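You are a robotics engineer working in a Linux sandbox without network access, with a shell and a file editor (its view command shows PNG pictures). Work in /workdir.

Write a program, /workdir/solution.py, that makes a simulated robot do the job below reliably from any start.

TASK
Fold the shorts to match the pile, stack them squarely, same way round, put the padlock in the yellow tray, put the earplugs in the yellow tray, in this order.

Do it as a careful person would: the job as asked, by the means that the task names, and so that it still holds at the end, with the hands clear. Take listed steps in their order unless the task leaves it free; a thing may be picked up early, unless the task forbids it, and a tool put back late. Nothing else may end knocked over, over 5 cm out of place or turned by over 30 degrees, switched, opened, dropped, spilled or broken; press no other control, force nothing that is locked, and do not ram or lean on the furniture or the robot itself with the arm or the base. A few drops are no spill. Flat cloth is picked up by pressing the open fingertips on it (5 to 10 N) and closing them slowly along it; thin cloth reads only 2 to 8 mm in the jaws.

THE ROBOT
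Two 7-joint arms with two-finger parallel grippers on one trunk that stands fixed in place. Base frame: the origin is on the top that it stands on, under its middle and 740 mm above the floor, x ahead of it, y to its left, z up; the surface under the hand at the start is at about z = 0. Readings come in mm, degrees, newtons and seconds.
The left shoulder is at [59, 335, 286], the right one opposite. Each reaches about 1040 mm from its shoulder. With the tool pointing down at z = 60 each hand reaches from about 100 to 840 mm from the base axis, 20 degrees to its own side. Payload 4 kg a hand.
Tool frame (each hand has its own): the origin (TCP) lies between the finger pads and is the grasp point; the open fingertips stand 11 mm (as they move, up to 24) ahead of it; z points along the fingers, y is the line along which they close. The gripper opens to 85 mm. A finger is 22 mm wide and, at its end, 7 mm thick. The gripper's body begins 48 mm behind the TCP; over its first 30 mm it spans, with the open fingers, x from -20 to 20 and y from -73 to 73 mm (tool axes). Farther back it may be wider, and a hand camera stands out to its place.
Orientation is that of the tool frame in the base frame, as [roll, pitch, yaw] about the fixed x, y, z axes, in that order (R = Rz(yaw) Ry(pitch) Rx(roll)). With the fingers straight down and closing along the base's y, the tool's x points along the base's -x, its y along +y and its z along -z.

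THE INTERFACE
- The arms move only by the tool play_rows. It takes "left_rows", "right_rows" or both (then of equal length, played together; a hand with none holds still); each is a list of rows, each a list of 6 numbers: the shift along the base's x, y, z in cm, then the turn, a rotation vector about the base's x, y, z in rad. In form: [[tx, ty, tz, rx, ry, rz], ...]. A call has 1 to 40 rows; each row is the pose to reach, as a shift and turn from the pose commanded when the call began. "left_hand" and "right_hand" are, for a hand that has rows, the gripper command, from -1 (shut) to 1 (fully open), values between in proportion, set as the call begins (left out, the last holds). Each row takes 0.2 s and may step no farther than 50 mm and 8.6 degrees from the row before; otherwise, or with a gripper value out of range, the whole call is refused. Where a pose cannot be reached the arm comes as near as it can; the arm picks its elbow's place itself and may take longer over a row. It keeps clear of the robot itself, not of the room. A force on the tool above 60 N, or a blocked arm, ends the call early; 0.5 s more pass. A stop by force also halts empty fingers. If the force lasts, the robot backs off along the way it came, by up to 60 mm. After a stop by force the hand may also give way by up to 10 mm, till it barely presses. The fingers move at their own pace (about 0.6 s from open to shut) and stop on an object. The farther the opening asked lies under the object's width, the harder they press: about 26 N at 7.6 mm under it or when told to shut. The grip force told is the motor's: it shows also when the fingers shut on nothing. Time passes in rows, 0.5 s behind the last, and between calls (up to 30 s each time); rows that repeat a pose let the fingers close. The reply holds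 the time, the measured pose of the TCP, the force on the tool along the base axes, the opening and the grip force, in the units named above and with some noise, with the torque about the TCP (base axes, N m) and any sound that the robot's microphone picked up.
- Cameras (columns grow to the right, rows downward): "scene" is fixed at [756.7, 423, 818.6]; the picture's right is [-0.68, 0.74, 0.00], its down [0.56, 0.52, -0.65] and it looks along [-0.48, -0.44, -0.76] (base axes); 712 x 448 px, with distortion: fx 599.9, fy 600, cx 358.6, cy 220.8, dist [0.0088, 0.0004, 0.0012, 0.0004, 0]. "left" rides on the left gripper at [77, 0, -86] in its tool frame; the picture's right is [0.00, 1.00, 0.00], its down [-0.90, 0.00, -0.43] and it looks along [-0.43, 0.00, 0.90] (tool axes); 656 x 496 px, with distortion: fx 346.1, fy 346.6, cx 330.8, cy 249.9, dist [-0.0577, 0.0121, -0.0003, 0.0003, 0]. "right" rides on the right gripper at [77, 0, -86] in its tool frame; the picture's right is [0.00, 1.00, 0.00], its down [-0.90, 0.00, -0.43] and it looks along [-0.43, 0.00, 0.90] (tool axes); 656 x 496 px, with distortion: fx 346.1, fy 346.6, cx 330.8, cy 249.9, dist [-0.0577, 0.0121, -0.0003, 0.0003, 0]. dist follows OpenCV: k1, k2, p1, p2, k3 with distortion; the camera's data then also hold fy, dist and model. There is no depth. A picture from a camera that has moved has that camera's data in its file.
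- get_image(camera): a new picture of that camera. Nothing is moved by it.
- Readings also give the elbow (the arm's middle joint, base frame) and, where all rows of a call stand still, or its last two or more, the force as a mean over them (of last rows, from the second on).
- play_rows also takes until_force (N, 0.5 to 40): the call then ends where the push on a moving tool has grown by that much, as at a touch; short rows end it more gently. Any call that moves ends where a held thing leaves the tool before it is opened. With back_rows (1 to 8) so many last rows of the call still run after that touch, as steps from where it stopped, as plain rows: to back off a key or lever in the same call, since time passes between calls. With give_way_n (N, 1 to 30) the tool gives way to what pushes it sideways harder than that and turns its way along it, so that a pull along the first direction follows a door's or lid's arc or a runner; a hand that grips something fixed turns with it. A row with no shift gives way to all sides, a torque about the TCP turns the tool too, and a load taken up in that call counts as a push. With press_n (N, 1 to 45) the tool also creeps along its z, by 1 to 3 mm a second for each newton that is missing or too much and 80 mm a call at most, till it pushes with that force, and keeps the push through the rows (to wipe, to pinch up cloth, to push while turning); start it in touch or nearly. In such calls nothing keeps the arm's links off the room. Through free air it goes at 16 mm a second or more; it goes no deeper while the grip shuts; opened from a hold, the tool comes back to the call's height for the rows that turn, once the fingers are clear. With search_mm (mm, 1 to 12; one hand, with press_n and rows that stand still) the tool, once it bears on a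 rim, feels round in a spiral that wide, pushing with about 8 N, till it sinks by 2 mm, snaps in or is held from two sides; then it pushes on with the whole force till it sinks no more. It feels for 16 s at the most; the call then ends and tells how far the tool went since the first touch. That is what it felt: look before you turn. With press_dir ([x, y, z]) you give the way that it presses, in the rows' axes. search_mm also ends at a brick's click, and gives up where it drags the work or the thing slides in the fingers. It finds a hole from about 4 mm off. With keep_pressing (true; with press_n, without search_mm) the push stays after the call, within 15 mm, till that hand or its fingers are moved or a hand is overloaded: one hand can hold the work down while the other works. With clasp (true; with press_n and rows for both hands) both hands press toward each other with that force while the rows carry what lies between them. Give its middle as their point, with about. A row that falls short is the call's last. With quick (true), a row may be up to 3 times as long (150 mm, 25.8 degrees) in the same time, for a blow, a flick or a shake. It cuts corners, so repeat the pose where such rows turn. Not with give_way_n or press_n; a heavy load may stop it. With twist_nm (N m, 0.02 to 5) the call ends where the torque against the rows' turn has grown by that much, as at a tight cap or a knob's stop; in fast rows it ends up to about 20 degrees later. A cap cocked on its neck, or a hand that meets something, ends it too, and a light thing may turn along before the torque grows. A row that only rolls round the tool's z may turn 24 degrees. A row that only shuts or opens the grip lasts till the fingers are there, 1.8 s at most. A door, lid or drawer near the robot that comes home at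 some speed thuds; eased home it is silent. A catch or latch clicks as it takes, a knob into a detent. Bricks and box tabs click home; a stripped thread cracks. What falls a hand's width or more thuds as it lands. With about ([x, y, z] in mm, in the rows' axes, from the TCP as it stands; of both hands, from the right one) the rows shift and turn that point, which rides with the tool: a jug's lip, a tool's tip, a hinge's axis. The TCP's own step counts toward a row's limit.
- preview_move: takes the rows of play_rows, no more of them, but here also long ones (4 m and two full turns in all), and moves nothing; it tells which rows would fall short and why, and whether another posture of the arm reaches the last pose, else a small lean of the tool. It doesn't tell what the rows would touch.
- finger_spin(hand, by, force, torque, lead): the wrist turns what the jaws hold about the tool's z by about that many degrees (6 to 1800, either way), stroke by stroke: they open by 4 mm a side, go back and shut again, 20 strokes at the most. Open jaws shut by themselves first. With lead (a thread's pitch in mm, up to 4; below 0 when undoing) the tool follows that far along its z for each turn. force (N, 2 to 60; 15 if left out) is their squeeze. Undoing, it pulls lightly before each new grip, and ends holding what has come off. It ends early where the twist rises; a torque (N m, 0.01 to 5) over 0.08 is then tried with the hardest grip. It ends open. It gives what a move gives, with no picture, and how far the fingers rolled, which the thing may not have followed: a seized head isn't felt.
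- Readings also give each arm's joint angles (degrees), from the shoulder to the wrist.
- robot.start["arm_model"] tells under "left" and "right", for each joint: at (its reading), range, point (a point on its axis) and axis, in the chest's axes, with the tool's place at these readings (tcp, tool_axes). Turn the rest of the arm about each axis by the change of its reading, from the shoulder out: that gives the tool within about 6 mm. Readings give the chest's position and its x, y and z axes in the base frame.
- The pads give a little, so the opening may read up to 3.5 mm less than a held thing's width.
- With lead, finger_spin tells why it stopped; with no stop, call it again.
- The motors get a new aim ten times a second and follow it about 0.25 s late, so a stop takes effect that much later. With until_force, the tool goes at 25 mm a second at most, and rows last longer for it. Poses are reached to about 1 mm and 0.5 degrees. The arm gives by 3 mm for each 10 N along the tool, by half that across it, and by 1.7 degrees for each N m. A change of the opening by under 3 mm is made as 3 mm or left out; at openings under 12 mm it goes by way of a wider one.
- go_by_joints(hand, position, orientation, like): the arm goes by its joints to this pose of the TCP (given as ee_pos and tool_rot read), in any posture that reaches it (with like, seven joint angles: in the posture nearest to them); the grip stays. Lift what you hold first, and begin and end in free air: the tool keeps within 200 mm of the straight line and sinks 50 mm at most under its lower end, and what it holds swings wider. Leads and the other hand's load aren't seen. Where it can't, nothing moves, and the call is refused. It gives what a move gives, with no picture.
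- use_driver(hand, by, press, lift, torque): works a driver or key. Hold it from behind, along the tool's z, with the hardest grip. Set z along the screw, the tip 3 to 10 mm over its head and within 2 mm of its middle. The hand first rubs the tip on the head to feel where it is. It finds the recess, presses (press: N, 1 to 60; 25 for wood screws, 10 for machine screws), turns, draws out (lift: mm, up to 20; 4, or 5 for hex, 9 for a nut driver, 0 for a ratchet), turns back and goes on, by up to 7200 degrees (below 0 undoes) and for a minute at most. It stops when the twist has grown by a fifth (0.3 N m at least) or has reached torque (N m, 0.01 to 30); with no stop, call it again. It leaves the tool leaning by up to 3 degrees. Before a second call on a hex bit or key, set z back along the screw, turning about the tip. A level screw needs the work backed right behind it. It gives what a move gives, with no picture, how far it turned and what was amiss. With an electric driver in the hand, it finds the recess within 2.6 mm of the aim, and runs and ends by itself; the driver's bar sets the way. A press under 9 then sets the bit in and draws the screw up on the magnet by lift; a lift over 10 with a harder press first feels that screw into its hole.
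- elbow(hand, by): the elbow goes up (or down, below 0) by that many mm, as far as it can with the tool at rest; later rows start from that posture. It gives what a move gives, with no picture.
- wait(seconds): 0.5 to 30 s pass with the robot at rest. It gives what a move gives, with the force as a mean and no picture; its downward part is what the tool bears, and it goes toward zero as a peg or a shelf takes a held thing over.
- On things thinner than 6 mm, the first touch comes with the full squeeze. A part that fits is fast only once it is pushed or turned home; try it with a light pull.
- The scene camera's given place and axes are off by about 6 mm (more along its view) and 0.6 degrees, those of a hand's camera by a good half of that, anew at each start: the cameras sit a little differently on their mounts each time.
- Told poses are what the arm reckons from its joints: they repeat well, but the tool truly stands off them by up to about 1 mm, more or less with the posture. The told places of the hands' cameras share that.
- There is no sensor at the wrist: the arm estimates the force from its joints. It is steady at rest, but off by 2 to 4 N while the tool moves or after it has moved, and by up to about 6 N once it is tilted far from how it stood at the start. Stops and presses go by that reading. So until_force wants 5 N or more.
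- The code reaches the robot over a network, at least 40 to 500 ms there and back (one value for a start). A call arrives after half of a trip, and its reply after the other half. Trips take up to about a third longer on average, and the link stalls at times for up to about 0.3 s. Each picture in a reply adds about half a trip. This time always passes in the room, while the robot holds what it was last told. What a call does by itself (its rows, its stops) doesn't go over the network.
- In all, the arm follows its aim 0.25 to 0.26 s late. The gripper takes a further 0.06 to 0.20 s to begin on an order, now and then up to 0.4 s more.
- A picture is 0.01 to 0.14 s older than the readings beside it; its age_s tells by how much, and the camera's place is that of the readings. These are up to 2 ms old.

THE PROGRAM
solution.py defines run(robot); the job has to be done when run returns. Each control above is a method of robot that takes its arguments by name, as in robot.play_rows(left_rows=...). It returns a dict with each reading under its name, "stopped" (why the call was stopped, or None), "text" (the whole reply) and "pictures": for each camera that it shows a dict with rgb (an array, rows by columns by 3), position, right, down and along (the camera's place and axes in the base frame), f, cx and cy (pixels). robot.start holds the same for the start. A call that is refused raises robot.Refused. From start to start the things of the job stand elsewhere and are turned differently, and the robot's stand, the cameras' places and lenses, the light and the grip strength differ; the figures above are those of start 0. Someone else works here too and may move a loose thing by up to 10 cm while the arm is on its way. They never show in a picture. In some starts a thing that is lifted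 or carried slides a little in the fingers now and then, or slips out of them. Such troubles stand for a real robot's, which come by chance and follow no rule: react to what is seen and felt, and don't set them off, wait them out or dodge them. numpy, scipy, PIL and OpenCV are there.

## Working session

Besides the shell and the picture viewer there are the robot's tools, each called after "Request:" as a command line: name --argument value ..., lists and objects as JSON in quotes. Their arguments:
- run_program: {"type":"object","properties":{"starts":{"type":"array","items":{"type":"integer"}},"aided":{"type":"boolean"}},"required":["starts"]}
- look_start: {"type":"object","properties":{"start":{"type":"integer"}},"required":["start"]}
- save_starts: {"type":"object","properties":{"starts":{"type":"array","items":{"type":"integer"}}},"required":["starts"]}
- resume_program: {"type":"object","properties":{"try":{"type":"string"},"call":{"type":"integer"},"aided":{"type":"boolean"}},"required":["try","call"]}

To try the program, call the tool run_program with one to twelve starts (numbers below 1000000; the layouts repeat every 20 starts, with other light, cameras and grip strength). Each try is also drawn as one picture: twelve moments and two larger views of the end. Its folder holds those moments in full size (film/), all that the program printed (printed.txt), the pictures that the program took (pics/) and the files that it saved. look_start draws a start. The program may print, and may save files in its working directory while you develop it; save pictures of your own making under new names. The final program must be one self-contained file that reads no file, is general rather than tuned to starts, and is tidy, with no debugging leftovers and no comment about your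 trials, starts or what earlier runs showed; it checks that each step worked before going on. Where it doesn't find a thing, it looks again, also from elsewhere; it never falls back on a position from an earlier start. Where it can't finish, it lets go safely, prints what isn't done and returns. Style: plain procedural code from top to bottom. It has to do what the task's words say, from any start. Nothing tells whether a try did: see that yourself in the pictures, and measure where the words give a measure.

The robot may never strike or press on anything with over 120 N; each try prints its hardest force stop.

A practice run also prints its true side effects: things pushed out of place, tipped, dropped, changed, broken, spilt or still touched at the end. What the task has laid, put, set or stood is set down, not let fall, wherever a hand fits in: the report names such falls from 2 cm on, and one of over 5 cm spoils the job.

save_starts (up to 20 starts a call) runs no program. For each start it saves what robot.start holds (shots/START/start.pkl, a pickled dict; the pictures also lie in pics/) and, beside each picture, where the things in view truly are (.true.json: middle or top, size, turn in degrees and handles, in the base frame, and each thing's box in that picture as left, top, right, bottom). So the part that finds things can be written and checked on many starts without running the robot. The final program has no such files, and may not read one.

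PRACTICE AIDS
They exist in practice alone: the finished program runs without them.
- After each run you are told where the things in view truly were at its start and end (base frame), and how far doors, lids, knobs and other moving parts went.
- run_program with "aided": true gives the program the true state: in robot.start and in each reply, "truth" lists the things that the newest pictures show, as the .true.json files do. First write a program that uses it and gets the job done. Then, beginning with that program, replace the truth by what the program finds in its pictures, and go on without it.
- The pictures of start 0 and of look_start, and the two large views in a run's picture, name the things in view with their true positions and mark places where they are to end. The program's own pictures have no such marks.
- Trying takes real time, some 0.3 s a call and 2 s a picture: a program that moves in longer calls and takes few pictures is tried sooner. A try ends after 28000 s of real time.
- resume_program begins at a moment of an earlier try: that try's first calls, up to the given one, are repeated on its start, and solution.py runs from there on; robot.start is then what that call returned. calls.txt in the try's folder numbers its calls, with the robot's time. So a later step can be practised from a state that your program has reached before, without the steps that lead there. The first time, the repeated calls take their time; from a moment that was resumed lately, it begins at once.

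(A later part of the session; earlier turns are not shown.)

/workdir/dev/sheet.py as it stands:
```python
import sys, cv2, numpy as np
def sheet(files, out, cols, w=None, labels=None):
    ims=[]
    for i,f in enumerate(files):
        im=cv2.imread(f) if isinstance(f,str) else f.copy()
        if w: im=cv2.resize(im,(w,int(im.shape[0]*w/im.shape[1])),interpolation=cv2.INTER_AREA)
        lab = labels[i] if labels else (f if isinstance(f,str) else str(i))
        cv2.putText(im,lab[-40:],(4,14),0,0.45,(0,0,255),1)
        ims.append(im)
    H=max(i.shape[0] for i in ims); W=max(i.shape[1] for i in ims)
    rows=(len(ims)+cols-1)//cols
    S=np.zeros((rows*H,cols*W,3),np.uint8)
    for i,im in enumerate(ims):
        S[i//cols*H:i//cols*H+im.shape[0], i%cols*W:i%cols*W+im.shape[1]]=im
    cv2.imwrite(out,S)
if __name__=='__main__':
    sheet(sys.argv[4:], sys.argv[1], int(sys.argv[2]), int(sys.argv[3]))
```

Request:
run_program --starts '[8,0]' --aided true

```text
start 8: the program ran to its end; ended at 23 s after 24 calls; force stops 0; side effects: none; picture: runs/004_start8/film.png
truly, at the start (base frame, mm): blue work shorts middle [372.0, 95.0, 3.0], its own corners (two of the hem, then the upper outer ends) [[610.0, -222.0, 7.0], [610.0, 412.0, 7.0], [130.0, 293.0, 7.0], [131.0, -100.0, 11.0]], the middle of its top edge [130.0, 95.0, 2.0], 100% lying open; padlock middle [612.0, -283.0, 9.0], turned -137.0 degrees; issue tray top [380.0, -295.0, 4.0], turned 90.0 degrees; earplugs middle [512.0, -266.0, 10.0], turned 79.0 degrees; yellow tray middle [380.0, -295.0, 13.0], turned 90.0 degrees
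truly, at the end (base frame, mm): blue work shorts middle [372.0, 95.0, 3.0], its own corners (two of the hem, then the upper outer ends) [[610.0, -222.0, 7.0], [610.0, 412.0, 7.0], [130.0, 293.0, 7.0], [131.0, -100.0, 11.0]], the middle of its top edge [130.0, 95.0, 2.0], 100% lying open; padlock middle [612.0, -283.0, 9.0], turned -137.0 degrees; issue tray top [380.0, -295.0, 4.0], turned 90.0 degrees; earplugs middle [512.0, -266.0, 10.0], turned 79.0 degrees; yellow tray middle [380.0, -295.0, 13.0], turned 90.0 degrees
', 'centre': [612.0, -283.0, 9.0], 'size': [38.0, 65.0, 17.0], 'yaw': -137.0, 'tilt': 0, 'foot_top_z': [0.0, 17.0]}, {'name': 'issue tray', 'top': [380.0, -295.0, 4.0], 'size': [109.0, 144.0], 'yaw': 90.0}, {'name': 'earplugs', 'centre': [512.0, -266.0, 10.0], 'size': [36.0, 55.0, 20.0], 'yaw': 79.0, 'tilt': 0, 'foot_top_z': [0.0, 20.0]}, {'name': 'yellow tray', 'centre': [380.0, -295.0, 13.0], 'size': [115.0, 150.0, 25.0], 'yaw': 90.0, 'tilt': 0, 'foot_top_z': [0.0, 25.0]}]
350 700 every row is in reach
480 700 every row is in reach
610 700 left hand would fall short: row 1 (row 1: joint 7 at its end (1 is at the shoulder); short by 63.0 mm and 1.0 degrees; another posture of the arm reaches the last pose)
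350 800 left hand would fall short: row 1 (row 1: joint 6, 7 at its end (1 is at the shoulder); short by 82.0 mm and 2.0 degrees; another posture of the arm reaches the last pose)
480 800 left hand would fall short: row 1 (row 1: joint 7 at its end (1 is at the shoulder); short by 111.0 mm and 2.0 degrees; another posture of the arm reaches the last pose)
610 800 left hand would fall short: row 1 (row 1: joint 7 at its end (1 is at the shoulder); short by 180.0 mm and 5.0 degrees; another posture of the arm reaches the last pose)
350 900 left hand would fall short: row 1 (row 1: joint 6, 7 at its end (1 is at the shoulder); short by 198.0 mm and 4.0 degrees; another posture of the arm reaches the last pose)
480 900 left hand would fall short: row 1 (row 1: joint 6, 7 at its end (1 is at the shoulder); short by 226.0 mm and 5.0 degrees; another posture of the arm reaches the last pose)
610 900 left hand would fall short: row 1 (row 1: joint 6, 7 at its end (1 is at the shoulder); short by 289.0 mm and 6.0 degrees; no clear posture reaches the last pose from here; it does with the tool turned by [21.0, -21.0, 0.0] degrees about the base axes)
350 1000 left hand would fall short: row 1 (row 1: joint 6, 7 at its end (1 is at the shoulder); short by 313.0 mm and 7.0 degrees; another posture of the arm reaches the last pose)
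480 1000 left hand would fall short: row 1 (row 1: joint 6, 7 at its end (1 is at the shoulder); short by 342.0 mm and 7.0 degrees; no clear posture reaches the last pose from here; it does with the tool turned by [30.0, 0.0, 0.0] degrees about the base axes)
610 1000 left hand would fall short: row 1 (row 1: joint 6, 7 at its end (1 is at the shoulder); short by 398.0 mm and 8.0 degrees; no clear posture reaches the last pose from here)

start 0: the program ran to its end; ended at 27 s after 24 calls; force stops 0; side effects: none; picture: runs/004_start0/film.png
truly, at the start (base frame, mm): blue work shorts middle [372.0, 295.0, 3.0], its own corners (two of the hem, then the upper outer ends) [[610.0, -22.0, 7.0], [610.0, 612.0, 7.0], [130.0, 493.0, 7.0], [131.0, 100.0, 11.0]], the middle of its top edge [130.0, 295.0, 2.0], 100% lying open; padlock middle [598.0, -195.0, 9.0], turned -116.0 degrees; issue tray top [476.0, -206.0, 4.0], turned 4.0 degrees; earplugs middle [586.0, -81.0, 10.0], turned 82.0 degrees; yellow tray middle [476.0, -206.0, 13.0], turned 4.0 degrees
truly, at the end (base frame, mm): blue work shorts middle [372.0, 295.0, 3.0], its own corners (two of the hem, then the upper outer ends) [[610.0, -22.0, 7.0], [610.0, 612.0, 7.0], [130.0, 493.0, 7.0], [131.0, 100.0, 11.0]], the middle of its top edge [130.0, 295.0, 2.0], 100% lying open; padlock middle [598.0, -195.0, 9.0], turned -116.0 degrees; issue tray top [476.0, -206.0, 4.0], turned 4.0 degrees; earplugs middle [586.0, -81.0, 10.0], turned 82.0 degrees; yellow tray middle [476.0, -206.0, 13.0], turned 4.0 degrees
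entre': [598.0, -195.0, 9.0], 'size': [38.0, 65.0, 17.0], 'yaw': -116.0, 'tilt': 0, 'foot_top_z': [0.0, 17.0]}, {'name': 'issue tray', 'top': [476.0, -206.0, 4.0], 'size': [109.0, 144.0], 'yaw': 4.0}, {'name': 'earplugs', 'centre': [586.0, -81.0, 10.0], 'size': [36.0, 55.0, 20.0], 'yaw': 82.0, 'tilt': 0, 'foot_top_z': [0.0, 20.0]}, {'name': 'yellow tray', 'centre': [476.0, -206.0, 13.0], 'size': [115.0, 150.0, 25.0], 'yaw': 4.0, 'tilt': 0, 'foot_top_z': [0.0, 25.0]}]
350 700 every row is in reach
480 700 every row is in reach
610 700 left hand would fall short: row 1 (row 1: joint 7 at its end (1 is at the shoulder); short by 77.0 mm and 3.0 degrees; another posture of the arm reaches the last pose)
350 800 left hand would fall short: row 1 (row 1: joint 6, 7 at its end (1 is at the shoulder); short by 95.0 mm and 4.0 degrees; another posture of the arm reaches the last pose)
480 800 left hand would fall short: row 1 (row 1: joint 6, 7 at its end (1 is at the shoulder); short by 131.0 mm and 4.0 degrees; another posture of the arm reaches the last pose)
610 800 left hand would fall short: row 1 (row 1: joint 6, 7 at its end (1 is at the shoulder); short by 208.0 mm and 6.0 degrees; another posture of the arm reaches the last pose)
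350 900 left hand would fall short: row 1 (row 1: joint 6, 7 at its end (1 is at the shoulder); short by 229.0 mm and 7.0 degrees; another posture of the arm reaches the last pose)
480 900 left hand would fall short: row 1 (row 1: joint 6, 7 at its end (1 is at the shoulder); short by 263.0 mm and 7.0 degrees; another posture of the arm reaches the last pose)
610 900 left hand would fall short: row 1 (row 1: joint 6, 7 at its end (1 is at the shoulder); short by 337.0 mm and 9.0 degrees; no clear posture reaches the last pose from here; it does with the tool turned by [21.0, -21.0, 0.0] degrees about the base axes)
350 1000 left hand would fall short: row 1 (row 1: joint 6, 7 at its end (1 is at the shoulder); short by 362.0 mm and 9.0 degrees; another posture of the arm reaches the last pose)
480 1000 left hand would fall short: row 1 (row 1: joint 6, 7 at its end (1 is at the shoulder); short by 398.0 mm and 10.0 degrees; no clear posture reaches the last pose from here; it does with the tool turned by [30.0, 0.0, 0.0] degrees about the base axes)
610 1000 left hand would fall short: row 1 (row 1: joint 6, 7 at its end (1 is at the shoulder); short by 464.0 mm and 11.0 degrees; no clear posture reaches the last pose from here)
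```

```bash
cd /workdir; ls -R runs/004_start8; cat runs/004_start8/calls.txt; cut -c1-400 runs/004_start8/printed.txt | head -70; python3 dev/sheet.py dev/s.jpg 3 656 runs/004_start8/pics/00[1-9]*.png
```

```text
runs/004_start8:
calls.txt
film
film.png
pics
printed.txt
solution.py

runs/004_start8/film:
00_0s.png
01_0s.png
02_4s.png
03_4s.png
04_9s.png
05_9s.png
06_18s.png
07_18s.png
08_23s.png
09_23s.png
10_23s.png
11_23s.png

runs/004_start8/pics:
000_left.json
000_left.png
000_right.json
000_right.png
000_scene.json
000_scene.png
002_left.json
002_left.png
003_scene.json
003_scene.png
005_left.json
005_left.png
007_left.json
007_left.png
010_left.json
010_left.png
014_left.json
014_left.png
1 3.9 s play_rows
2 4.2 s get_image
3 4.5 s get_image
4 6.4 s play_rows
5 6.5 s get_image
6 9.3 s play_rows
7 9.5 s get_image
8 13.8 s play_rows
9 13.9 s get_image
10 18.1 s play_rows
11 21.2 s play_rows
12 21.3 s get_image
13 21.5 s preview_move
14 21.7 s preview_move
15 21.8 s preview_move
16 22.0 s preview_move
17 22.1 s preview_move
18 22.3 s preview_move
19 22.4 s preview_move
20 22.6 s preview_move
21 22.7 s preview_move
22 22.8 s preview_move
23 23.0 s preview_move
24 23.1 s preview_move
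t: 3.9
left_ee_pos: [422.2, 508.2, 405.8]
left_tool_rot: [-180.0, -13.7, -179.9]
left_force: [-0.8, -0.1, -0.6]
left_wrist_torque: [0.03, -0.01, -0.03]
left_opening: 85.1
left_gripper_force: 0.0
left_joint angles: [-55.0, 36.4, -72.7, 60.9, 34.5, 117.4, 175.3]
left_elbow: [192.1, 535.9, 628.1]
left hand out of reach, approached as far as the arm can: row 15 (row 15: joint 6, 7 at its end (1 is at the shoulder); short by 39.0 mm and 1.0 degrees)
right_ee_pos: [531.4, -474.3, 244.6]
right_tool_rot: [180.0, 0.0, -179.9]
right_force: [-0.6, -0.2, 0.0]
right_wrist_torque: [0.0, -0.07, 0.0]
right_opening: 85.1
right_gripper_force: 0.0
right_joint angles: [12.6, 33.5, 50.4, 82.8, -26.0, 75.8, -140.5]
right_elbow: [291.9, -286.0, 634.0]
left joints allow a turn about the tool's z of: [0.0, -360.0]
chest position: [-0.1, -0.1, 285.7]
chest axes: [[1.0, 0.0001, 0.0], [-0.0001, 1.0, 0.0], [0.0, 0.0, 1.0]] ['stopped', 'text', 't', 'left_ee_pos', 'left_tool_rot', 'left_force', 'left_wrist_torque', 'left_opening', 'left_gripper_force', 'left_joint angles', 'left_elbow', 'left hand out of reach, approached as far as the arm can', 'right_ee_pos', 'right_tool_rot', 'right_force', 'right_wrist_torque', 'right_opening', 'right_gripper_f
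taken [{'name': 'blue work shorts', 'centre': [372.0, 95.0, 3.0], 'corners': [[130.0, 293.0, 7.0], [131.0, -100.0, 11.0], [610.0, -222.0, 7.0], [610.0, 412.0, 7.0]], 'top_z': 19.0, 'own_corners': [[610.0, -222.0, 7.0], [610.0, 412.0, 7.0], [130.0, 293.0, 7.0], [131.0, -100.0, 11.0]], 'lies_open': 1.0, 'neck': [130.0, 95.0, 2.0]}, {'name': 'padlock', 'centre': [612.0, -283.0, 9.0], 'size': [38.0, 6
taken [{'name': 'blue work shorts', 'centre': [372.0, 95.0, 3.0], 'corners': [[130.0, 293.0, 7.0], [131.0, -100.0, 11.0], [610.0, -222.0, 7.0], [610.0, 412.0, 7.0]], 'top_z': 19.0, 'own_corners': [[610.0, -222.0, 7.0], [610.0, 412.0, 7.0], [130.0, 293.0, 7.0], [131.0, -100.0, 11.0]], 'lies_open': 1.0, 'neck': [130.0, 95.0, 2.0]}, {'name': 'padlock', 'centre': [612.0, -283.0, 9.0], 'size': [38.0, 6
t: 6.4
left_ee_pos: [400.0, 644.8, 230.1]
left_tool_rot: [179.9, -15.0, 180.0]
left_force: [0.0, 0.1, 1.1]
left_wrist_torque: [-0.09, 0.07, 0.17]
left_opening: 85.1
left_gripper_force: 0.0
left_joint angles: [-70.7, 59.4, -85.2, 75.6, 58.0, 108.2, 175.3]
left_elbow: [168.1, 671.8, 506.1]
right_ee_pos: [531.3, -474.4, 244.6]
right_tool_rot: [180.0, 0.0, -179.9]
right_force: [-0.4, -0.1, 0.0]
right_wrist_torque: [-0.01, -0.04, 0.0]
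right_opening: 85.1
right_gripper_force: 0.1
right_joint angles: [12.6, 33.5, 50.3, 82.8, -26.0, 75.8, -140.5]
right_elbow: [291.9, -286.0, 634.0]
left joints allow a turn about the tool's z of: [0.0, -360.0]
chest position: [-0.1, -0.1, 285.7]
chest axes: [[1.0, 0.0, 0.0], [0.0, 1.0, 0.0], [0.0, 0.0, 1.0]] ['stopped', 'text', 't', 'left_ee_pos', 'left_tool_rot', 'left_force', 'left_wrist_torque', 'left_opening', 'left_gripper_force', 'left_joint angles', 'left_elbow', 'right_ee_pos', 'right_tool_rot', 'right_force', 'right_wrist_torque', 'right_opening', 'right_gripper_force', 'right_joint angles', 'right_elbow', "left joints allow a tu
taken [{'name': 'blue work shorts', 'centre': [372.0, 95.0, 3.0], 'corners': [[130.0, 293.0, 7.0], [131.0, -100.0, 11.0], [610.0, -222.0, 7.0], [610.0, 412.0, 7.0]], 'top_z': 19.0, 'own_corners': [[610.0, -222.0, 7.0], [610.0, 412.0, 7.0], [130.0, 293.0, 7.0], [131.0, -100.0, 11.0]], 'lies_open': 1.0, 'neck': [130.0, 95.0, 2.0]}, {'name': 'padlock', 'centre': [612.0, -283.0, 9.0], 'size': [38.0, 6
t: 9.3
left_ee_pos: [289.4, 643.6, 104.1]
left_tool_rot: [179.7, 13.1, 179.3]
left_force: [0.2, 1.0, -0.2]
left_wrist_torque: [-0.27, 0.09, -0.02]
left_opening: 85.1
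left_gripper_force: 0.1
left_joint angles: [-110.3, 72.1, -95.9, 119.9, 74.0, 73.2, 170.4]
left_elbow: [-90.0, 698.8, 421.1]
right_ee_pos: [531.4, -474.3, 244.5]
right_tool_rot: [180.0, 0.0, -179.9]
right_force: [-0.2, 0.2, 1.6]
right_wrist_torque: [0.03, -0.06, -0.08]
right_opening: 85.1
right_gripper_force: 0.1
right_joint angles: [12.6, 33.5, 50.3, 82.8, -26.0, 75.8, -140.5]
right_elbow: [291.9, -286.0, 634.0]
left joints allow a turn about the tool's z of: [10.0, -360.0]
the left forearm leant on something, up to 52 N
chest position: [-0.1, -0.1, 285.7]
chest axes: [[1.0, 0.0, 0.0], [0.0, 1.0, 0.0], [0.0, 0.0, 1.0]]
hardest press of base, trunk or arm so far: 51 N
stops so far: 1
stopped in row 6 (left hand): the arm was blocked (forearm on something outside); the commanded pose is now the measured one ['stopped', 'text', 't', 'left_ee_pos', 'left_tool_rot', 'left_force', 'left_wrist_torque', 'left_opening', 'left_gripper_force', 'left_joint angles', 'left_elbow', 'right_ee_pos', 'right_tool_rot', 'right_force', 'right_wrist_torque', 'right_opening', 'right_gripper_force',
taken [{'name': 'blue work shorts', 'centre': [372.0, 95.0, 3.0], 'corners': [[130.0, 293.0, 7.0], [131.0, -100.0, 11.0], [610.0, -222.0, 7.0], [610.0, 412.0, 7.0]], 'top_z': 19.0, 'own_corners': [[610.0, -222.0, 7.0], [610.0, 412.0, 7.0], [130.0, 293.0, 7.0], [131.0, -100.0, 11.0]], 'lies_open': 1.0, 'neck': [130.0, 95.0, 2.0]}, {'name': 'padlock', 'centre': [612.0, -283.0, 9.0], 'size': [38.0, 6
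t: 13.8
```

View /workdir/dev/s.jpg

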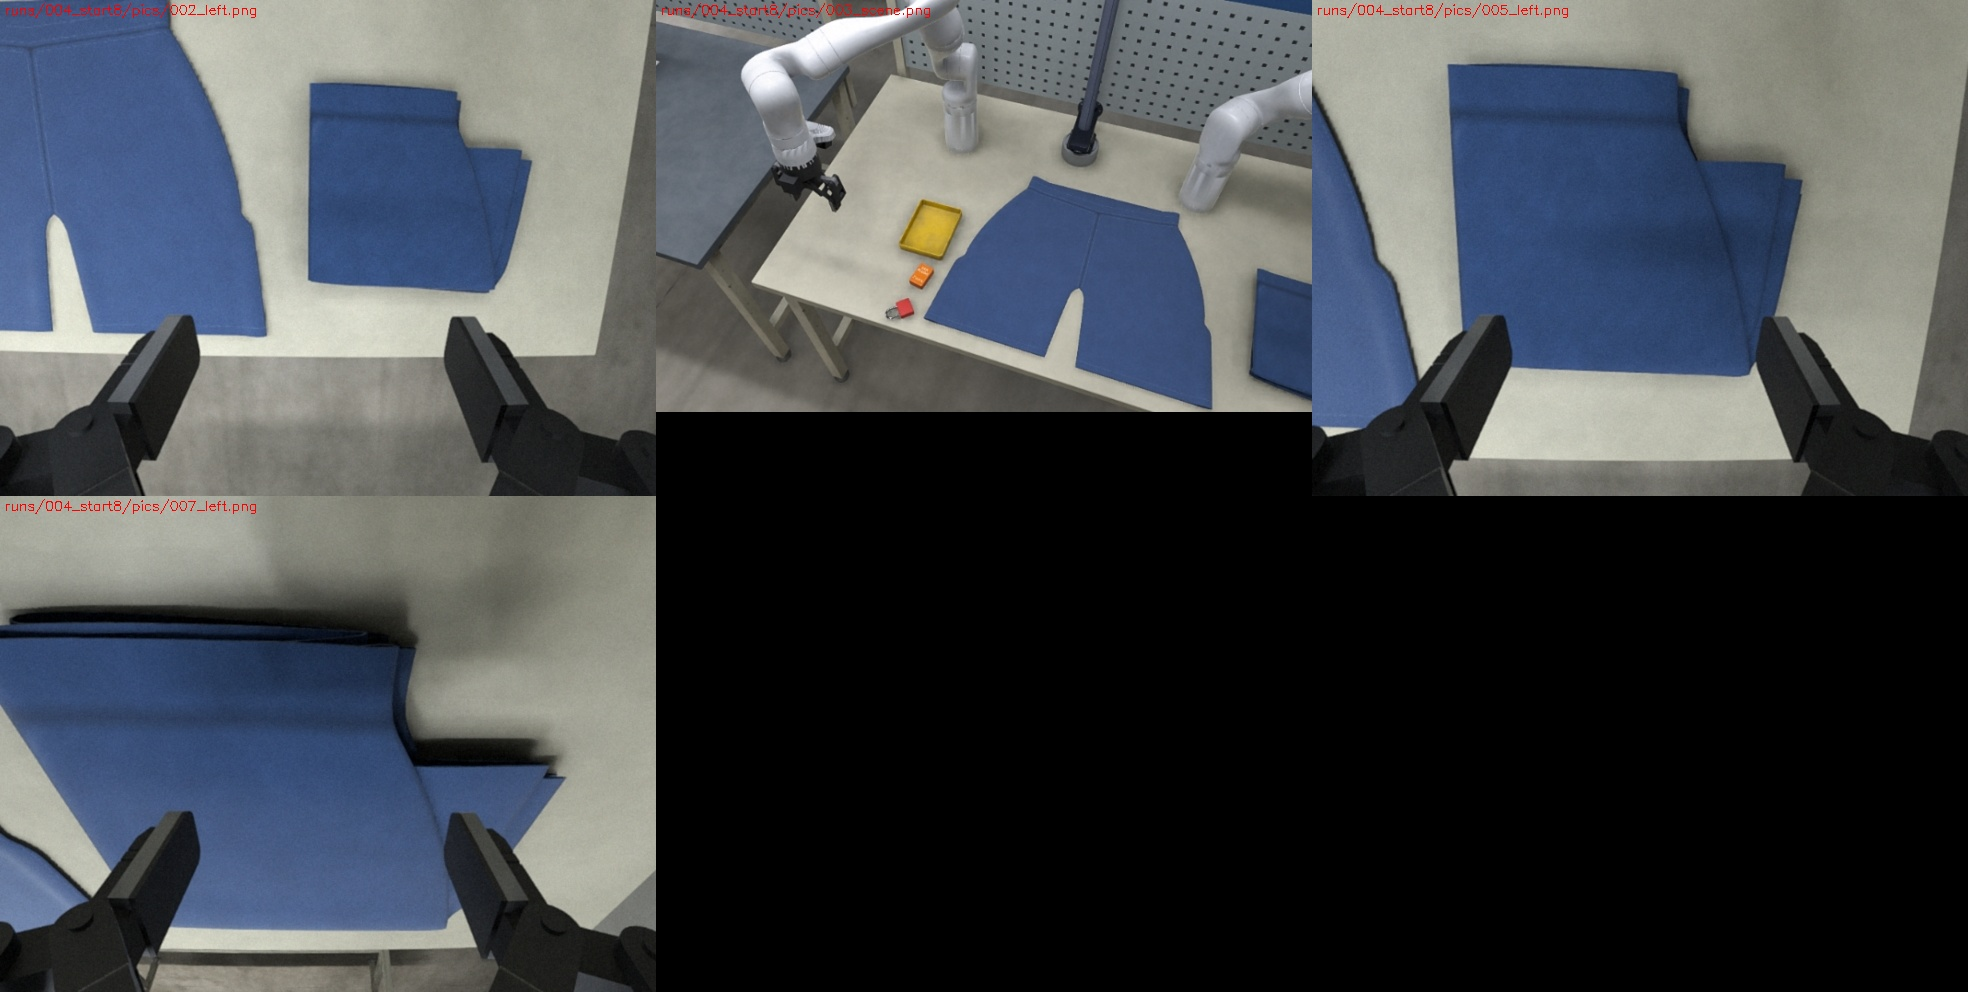

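View /workdir/runs/004_start8/film.png

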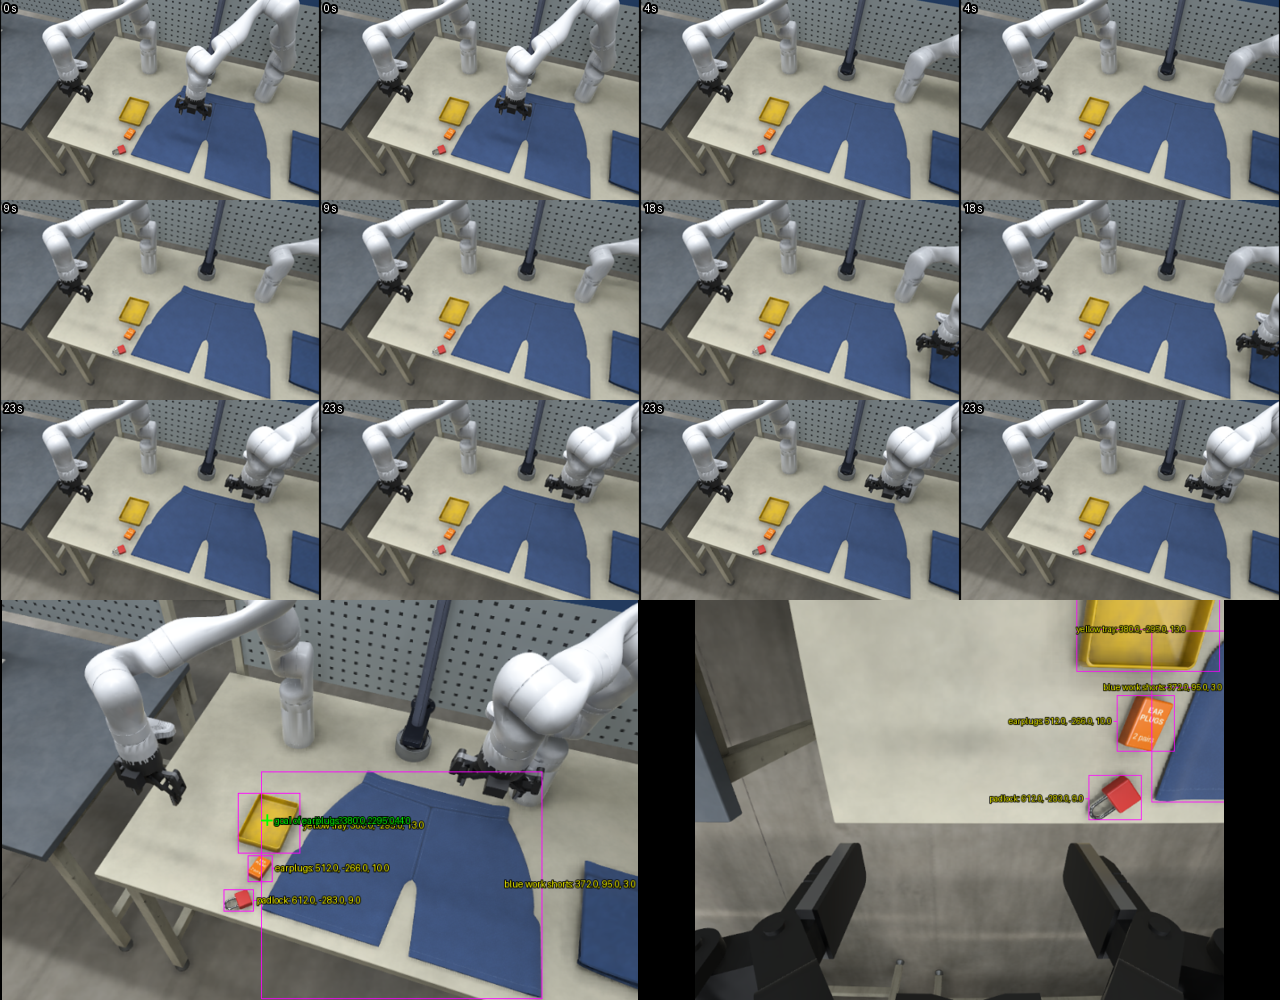

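```bash
cd /workdir; cat > dev/util.py <<'E'
import json, cv2, numpy as np
def load(f):
    c=json.load(open(f.replace('.png','.json')))
    c['rgb']=cv2.imread(f)[:,:,::-1].copy()
    return c
def project(c,P):
    P=np.asarray(P,float)-np.array(c['position'])
    z=P@np.array(c['along']); x=P@np.array(c['right'])/z; y=P@np.array(c['down'])/z
    k1,k2,p1,p2,k3=c.get('dist',[0]*5)
    r2=x*x+y*y; s=1+k1*r2+k2*r2*r2+k3*r2**3
    u=(x*s+2*p1*x*y+p2*(r2+2*x*x))*c['f']+c['cx']; v=(y*s+p1*(r2+2*y*y)+2*p2*x*y)*c.get('fy',c['f'])+c['cy']
    bad=(z<=1)|(r2>2.5)
    return np.where(bad,-1e4,u),np.where(bad,-1e4,v)
def top(c,z,x0,x1,y0,y1,s=1,grid=True):
    X,Y=np.meshgrid(np.arange(x0,x1,1/s),np.arange(y0,y1,1/s),indexing='ij')
    u,v=project(c,np.dstack([X,Y,np.full_like(X,z)]))
    im=cv2.remap(c['rgb'],u.astype('f4'),v.astype('f4'),cv2.INTER_CUBIC)[:,:,::-1].copy()
    if grid:
        o=im.copy()
        for x in range(int(np.ceil(x0/50))*50,int(x1),50):
            cv2.line(o,(0,int((x-x0)*s)),(im.shape[1],int((x-x0)*s)),(0,255,255),1)
        for y in range(int(np.ceil(y0/50))*50,int(y1),50):
            cv2.line(o,(int((y-y0)*s),0),(int((y-y0)*s),im.shape[0]),(0,255,255),1)
        im=cv2.addWeighted(im,.75,o,.25,0)
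        for x in range(int(np.ceil(x0/50))*50,int(x1),50): cv2.putText(im,str(x),(0,int((x-x0)*s)+4),0,.4,(0,0,255),1)
        for y in range(int(np.ceil(y0/50))*50,int(y1),50): cv2.putText(im,str(y),(int((y-y0)*s)-12,im.shape[0]-4),0,.4,(0,0,255),1)
    return im
def ray(c,u,v):
    K=np.array([[c['f'],0,c['cx']],[0,c.get('fy',c['f']),c['cy']],[0,0,1.]])
    x,y=cv2.undistortPoints(np.array([[[u,v]]],float),K,np.array(c['dist'],float))[0,0]
    d=x*np.array(c['right'])+y*np.array(c['down'])+np.array(c['along'])
    return np.array(c['position']),d/np.linalg.norm(d)
def tri(*obs):
    A=np.zeros((3,3));b=np.zeros(3)
    for c,u,v in obs:
        o,d=ray(c,u,v);M=np.eye(3)-np.outer(d,d);A+=M;b+=M@o
    return np.linalg.solve(A,b)
E
cd dev; python3 - <<'E'
from util import *
from sheet import sheet
d='../runs/004_start8/pics/'
a,b,c=[load(d+f'{n}_left.png') for n in('002','005','007')]
print(tri((a,311,83),(b,137,65)), tri((a,457,92),(b,365,73),(c,398,151)),tri((a,520,150),(b,473,165),(c,549,270)),tri((a,531,160),(b,490,181),(c,565,282)),tri((a,490,292),(b,432,376)))
ims=[top(x,20,200,650,400,900,1.5) for x in (a,b)]+[cv2.imread(d+'010_left.png'),cv2.imread(d+'014_left.png')]
d='../runs/004_start0/pics/'
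ims+=[top(load(d+f'{n}_left.png'),20,200,650,600,1100,1.5) for n in('002','005')]
sheet(ims,'s.jpg',2)
E
grep -E "leant|stopped in|out of reach" ../runs/004_start*/printed.txt | cut -c1-200
```

```text
[246.08937951 482.04003501  27.44535713] [254.94232333 673.87146548  27.28708928] [328.38689677 769.75016309  24.15043969] [341.76648165 787.71430569  20.90274806] [532.89826322 746.12903006  21.34900006]
../runs/004_start0/printed.txt:left hand out of reach, approached as far as the arm can: row 11 (row 11: joint 6, 7 at its end (1 is at the shoulder); short by 18.0 mm and 1.0 degrees)
../runs/004_start0/printed.txt:chest axes: [[1.0, 0.0, 0.0], [0.0, 1.0, 0.0], [0.0, 0.0, 1.0]] ['stopped', 'text', 't', 'left_ee_pos', 'left_tool_rot', 'left_force', 'left_wrist_torque', 'left_opening
../runs/004_start0/printed.txt:left hand out of reach, approached as far as the arm can: row 1 (row 1: joint 6, 7 at its end (1 is at the shoulder); short by 28.0 mm and 1.0 degrees)
../runs/004_start0/printed.txt:chest axes: [[1.0, 0.0, 0.0], [0.0, 1.0, 0.0], [0.0, 0.0, 1.0]] ['stopped', 'text', 't', 'left_ee_pos', 'left_tool_rot', 'left_force', 'left_wrist_torque', 'left_opening
../runs/004_start0/printed.txt:left hand out of reach, approached as far as the arm can: row 7 (row 7: joint 6, 7 at its end (1 is at the shoulder); short by 39.0 mm and 3.0 degrees)
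../runs/004_start0/printed.txt:chest axes: [[1.0, 0.0001, 0.0], [-0.0001, 1.0, 0.0], [0.0, 0.0, 1.0]] ['stopped', 'text', 't', 'left_ee_pos', 'left_tool_rot', 'left_force', 'left_wrist_torque', 'left_
../runs/004_start0/printed.txt:left hand out of reach, approached as far as the arm can: row 10 (row 10: joint 6, 7 at its end (1 is at the shoulder); short by 38.0 mm and 3.0 degrees)
../runs/004_start0/printed.txt:chest axes: [[1.0, 0.0, 0.0], [0.0, 1.0, 0.0], [0.0, 0.0, 1.0]] ['stopped', 'text', 't', 'left_ee_pos', 'left_tool_rot', 'left_force', 'left_wrist_torque', 'left_opening
../runs/004_start8/printed.txt:left hand out of reach, approached as far as the arm can: row 15 (row 15: joint 6, 7 at its end (1 is at the shoulder); short by 39.0 mm and 1.0 degrees)
../runs/004_start8/printed.txt:chest axes: [[1.0, 0.0001, 0.0], [-0.0001, 1.0, 0.0], [0.0, 0.0, 1.0]] ['stopped', 'text', 't', 'left_ee_pos', 'left_tool_rot', 'left_force', 'left_wrist_torque', 'left_
../runs/004_start8/printed.txt:the left forearm leant on something, up to 52 N
../runs/004_start8/printed.txt:stopped in row 6 (left hand): the arm was blocked (forearm on something outside); the commanded pose is now the measured one ['stopped', 'text', 't', 'left_ee_pos', 'lef
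../runs/004_start8/printed.txt:left hand out of reach, approached as far as the arm can: row 9 (row 9: joint 6 at its end (1 is at the shoulder); short by 5.0 mm and 0.0 degrees)
../runs/004_start8/printed.txt:stops so far: 1 ['stopped', 'text', 't', 'left_ee_pos', 'left_tool_rot', 'left_force', 'left_wrist_torque', 'left_opening', 'left_gripper_force', 'left_joint angles', 'l
```

View /workdir/dev/s.jpg

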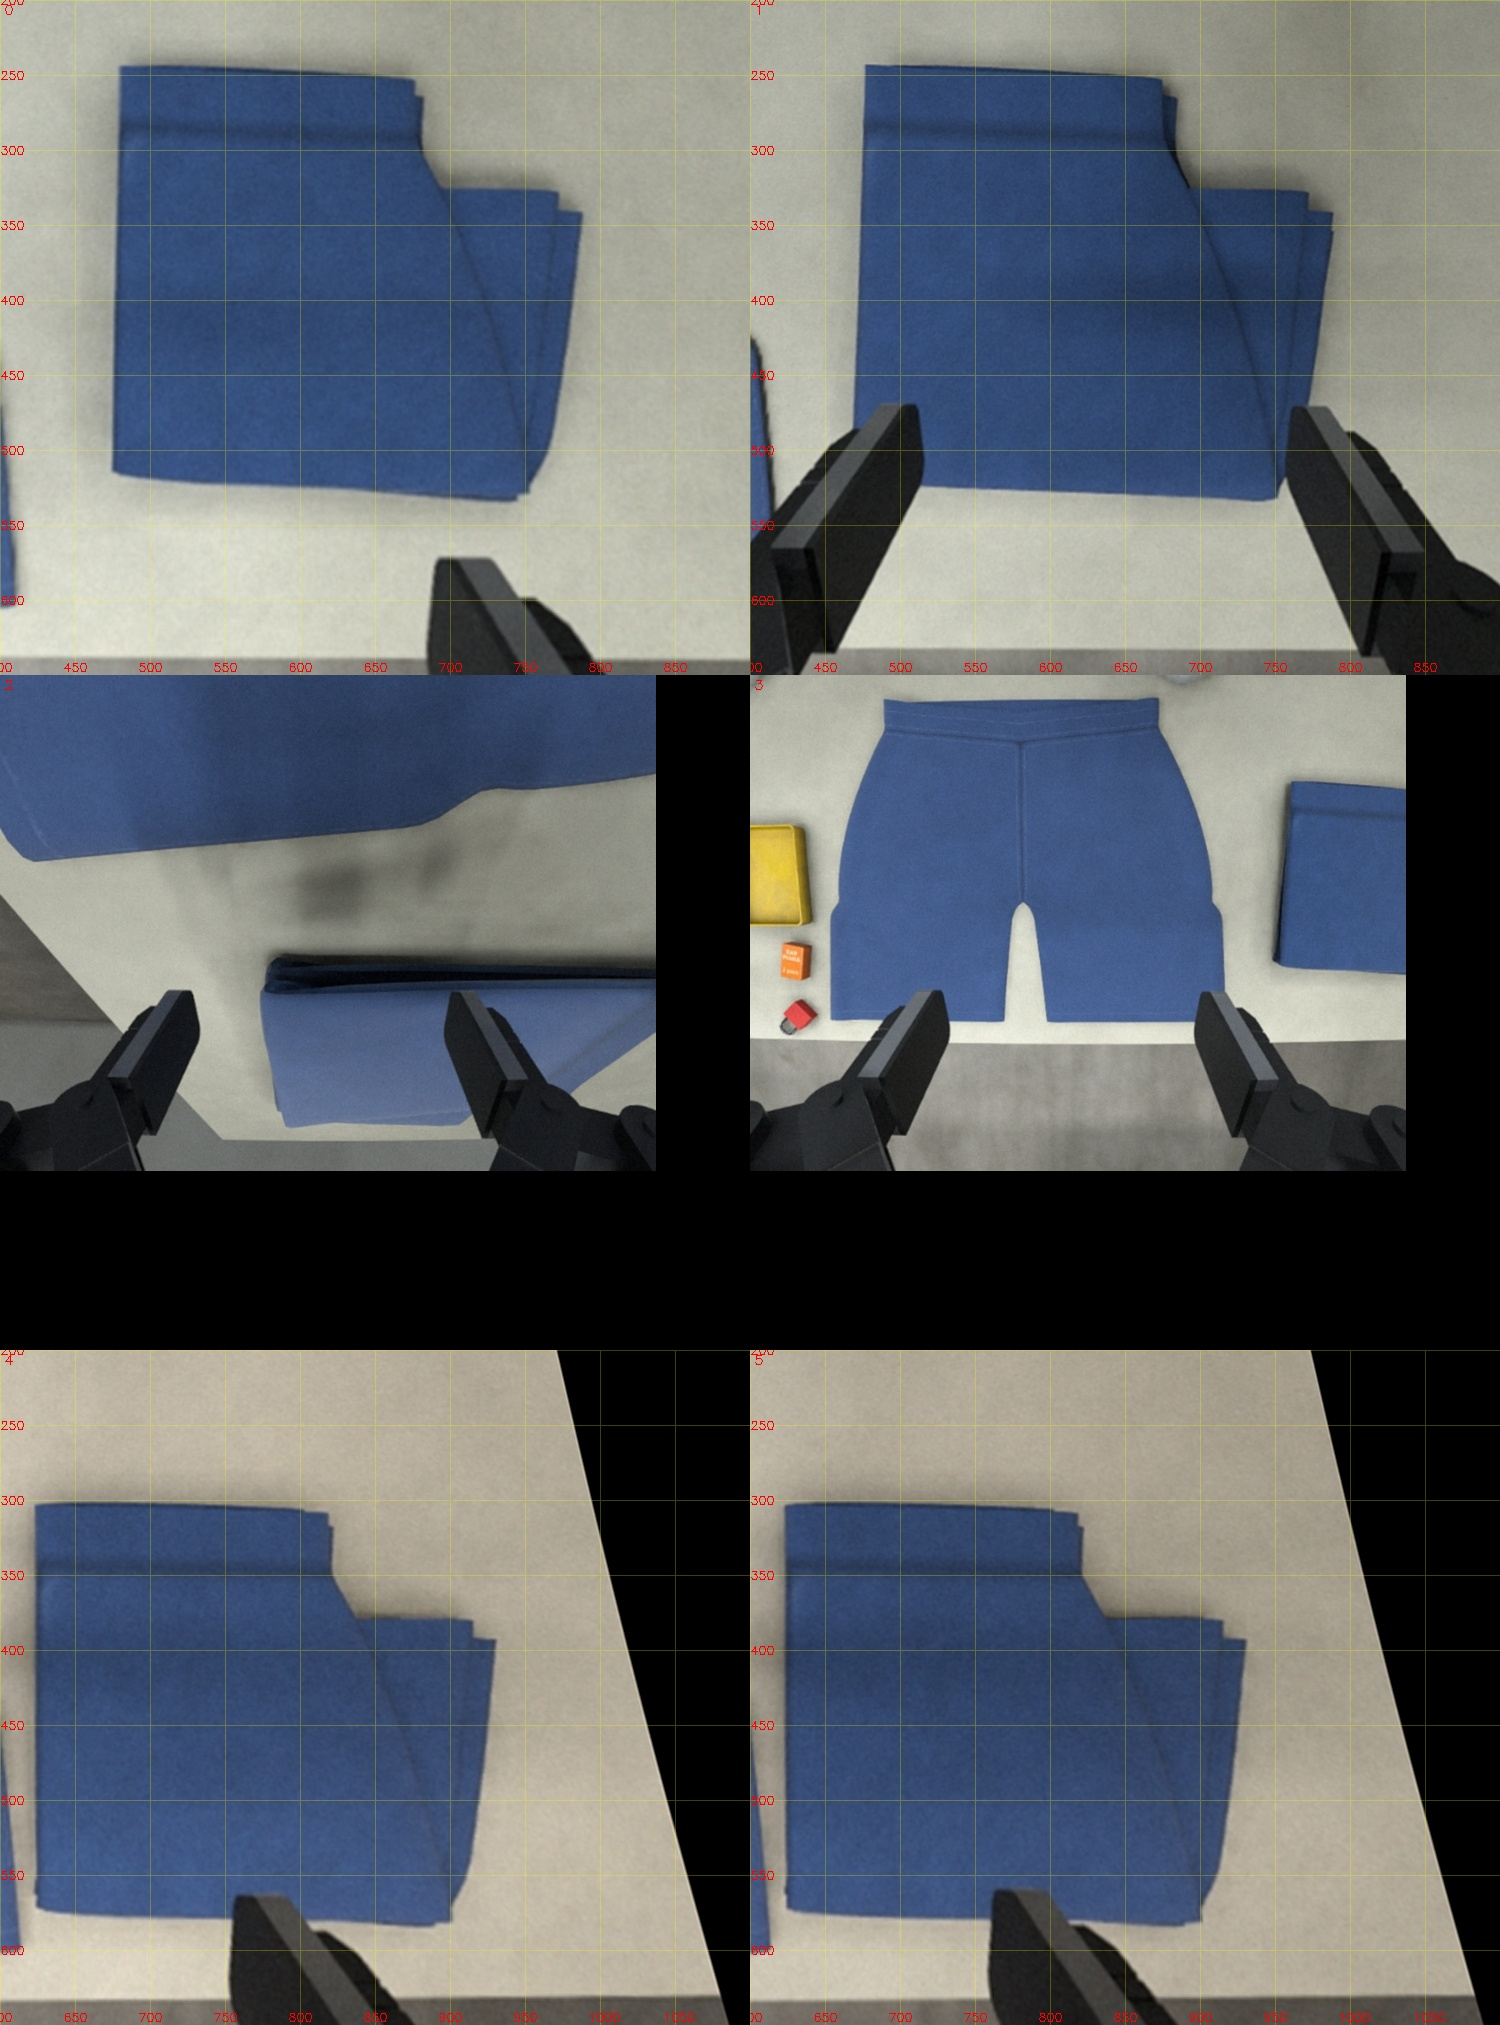

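```bash
cd /workdir; cat > solution.py <<'E'
import numpy as np
from scipy.spatial.transform import Rotation as Rot

def rot(yaw=0, tilt=0):
    return (Rot.from_euler('z',yaw,degrees=True)*Rot.from_euler('y',tilt,degrees=True)*Rot.from_euler('xyz',[180,0,180],degrees=True))

def run(robot):
    r=robot.start
    yc=[t for t in robot.start['truth'] if 'shorts' in t['name']][0]['centre'][1]
    p0=np.array(r['left_ee_pos']); R0=Rot.from_euler('xyz',r['left_tool_rot'],degrees=True)
    d=np.array([430,yc+360,380])-p0; w=(rot(50,0)*R0.inv()).as_rotvec()
    n=int(max(1,np.ceil(np.linalg.norm(d)/48),np.ceil(np.degrees(np.linalg.norm(w))/8)))
    r=robot.play_rows(left_rows=[list(d*k/n/10)+list(w*k/n) for k in range(1,n+1)])
    print(r['left_joint angles'],r['left_elbow'],r['left_ee_pos'])
    robot.get_image(camera='left')
E
```

```text
(no output)
```

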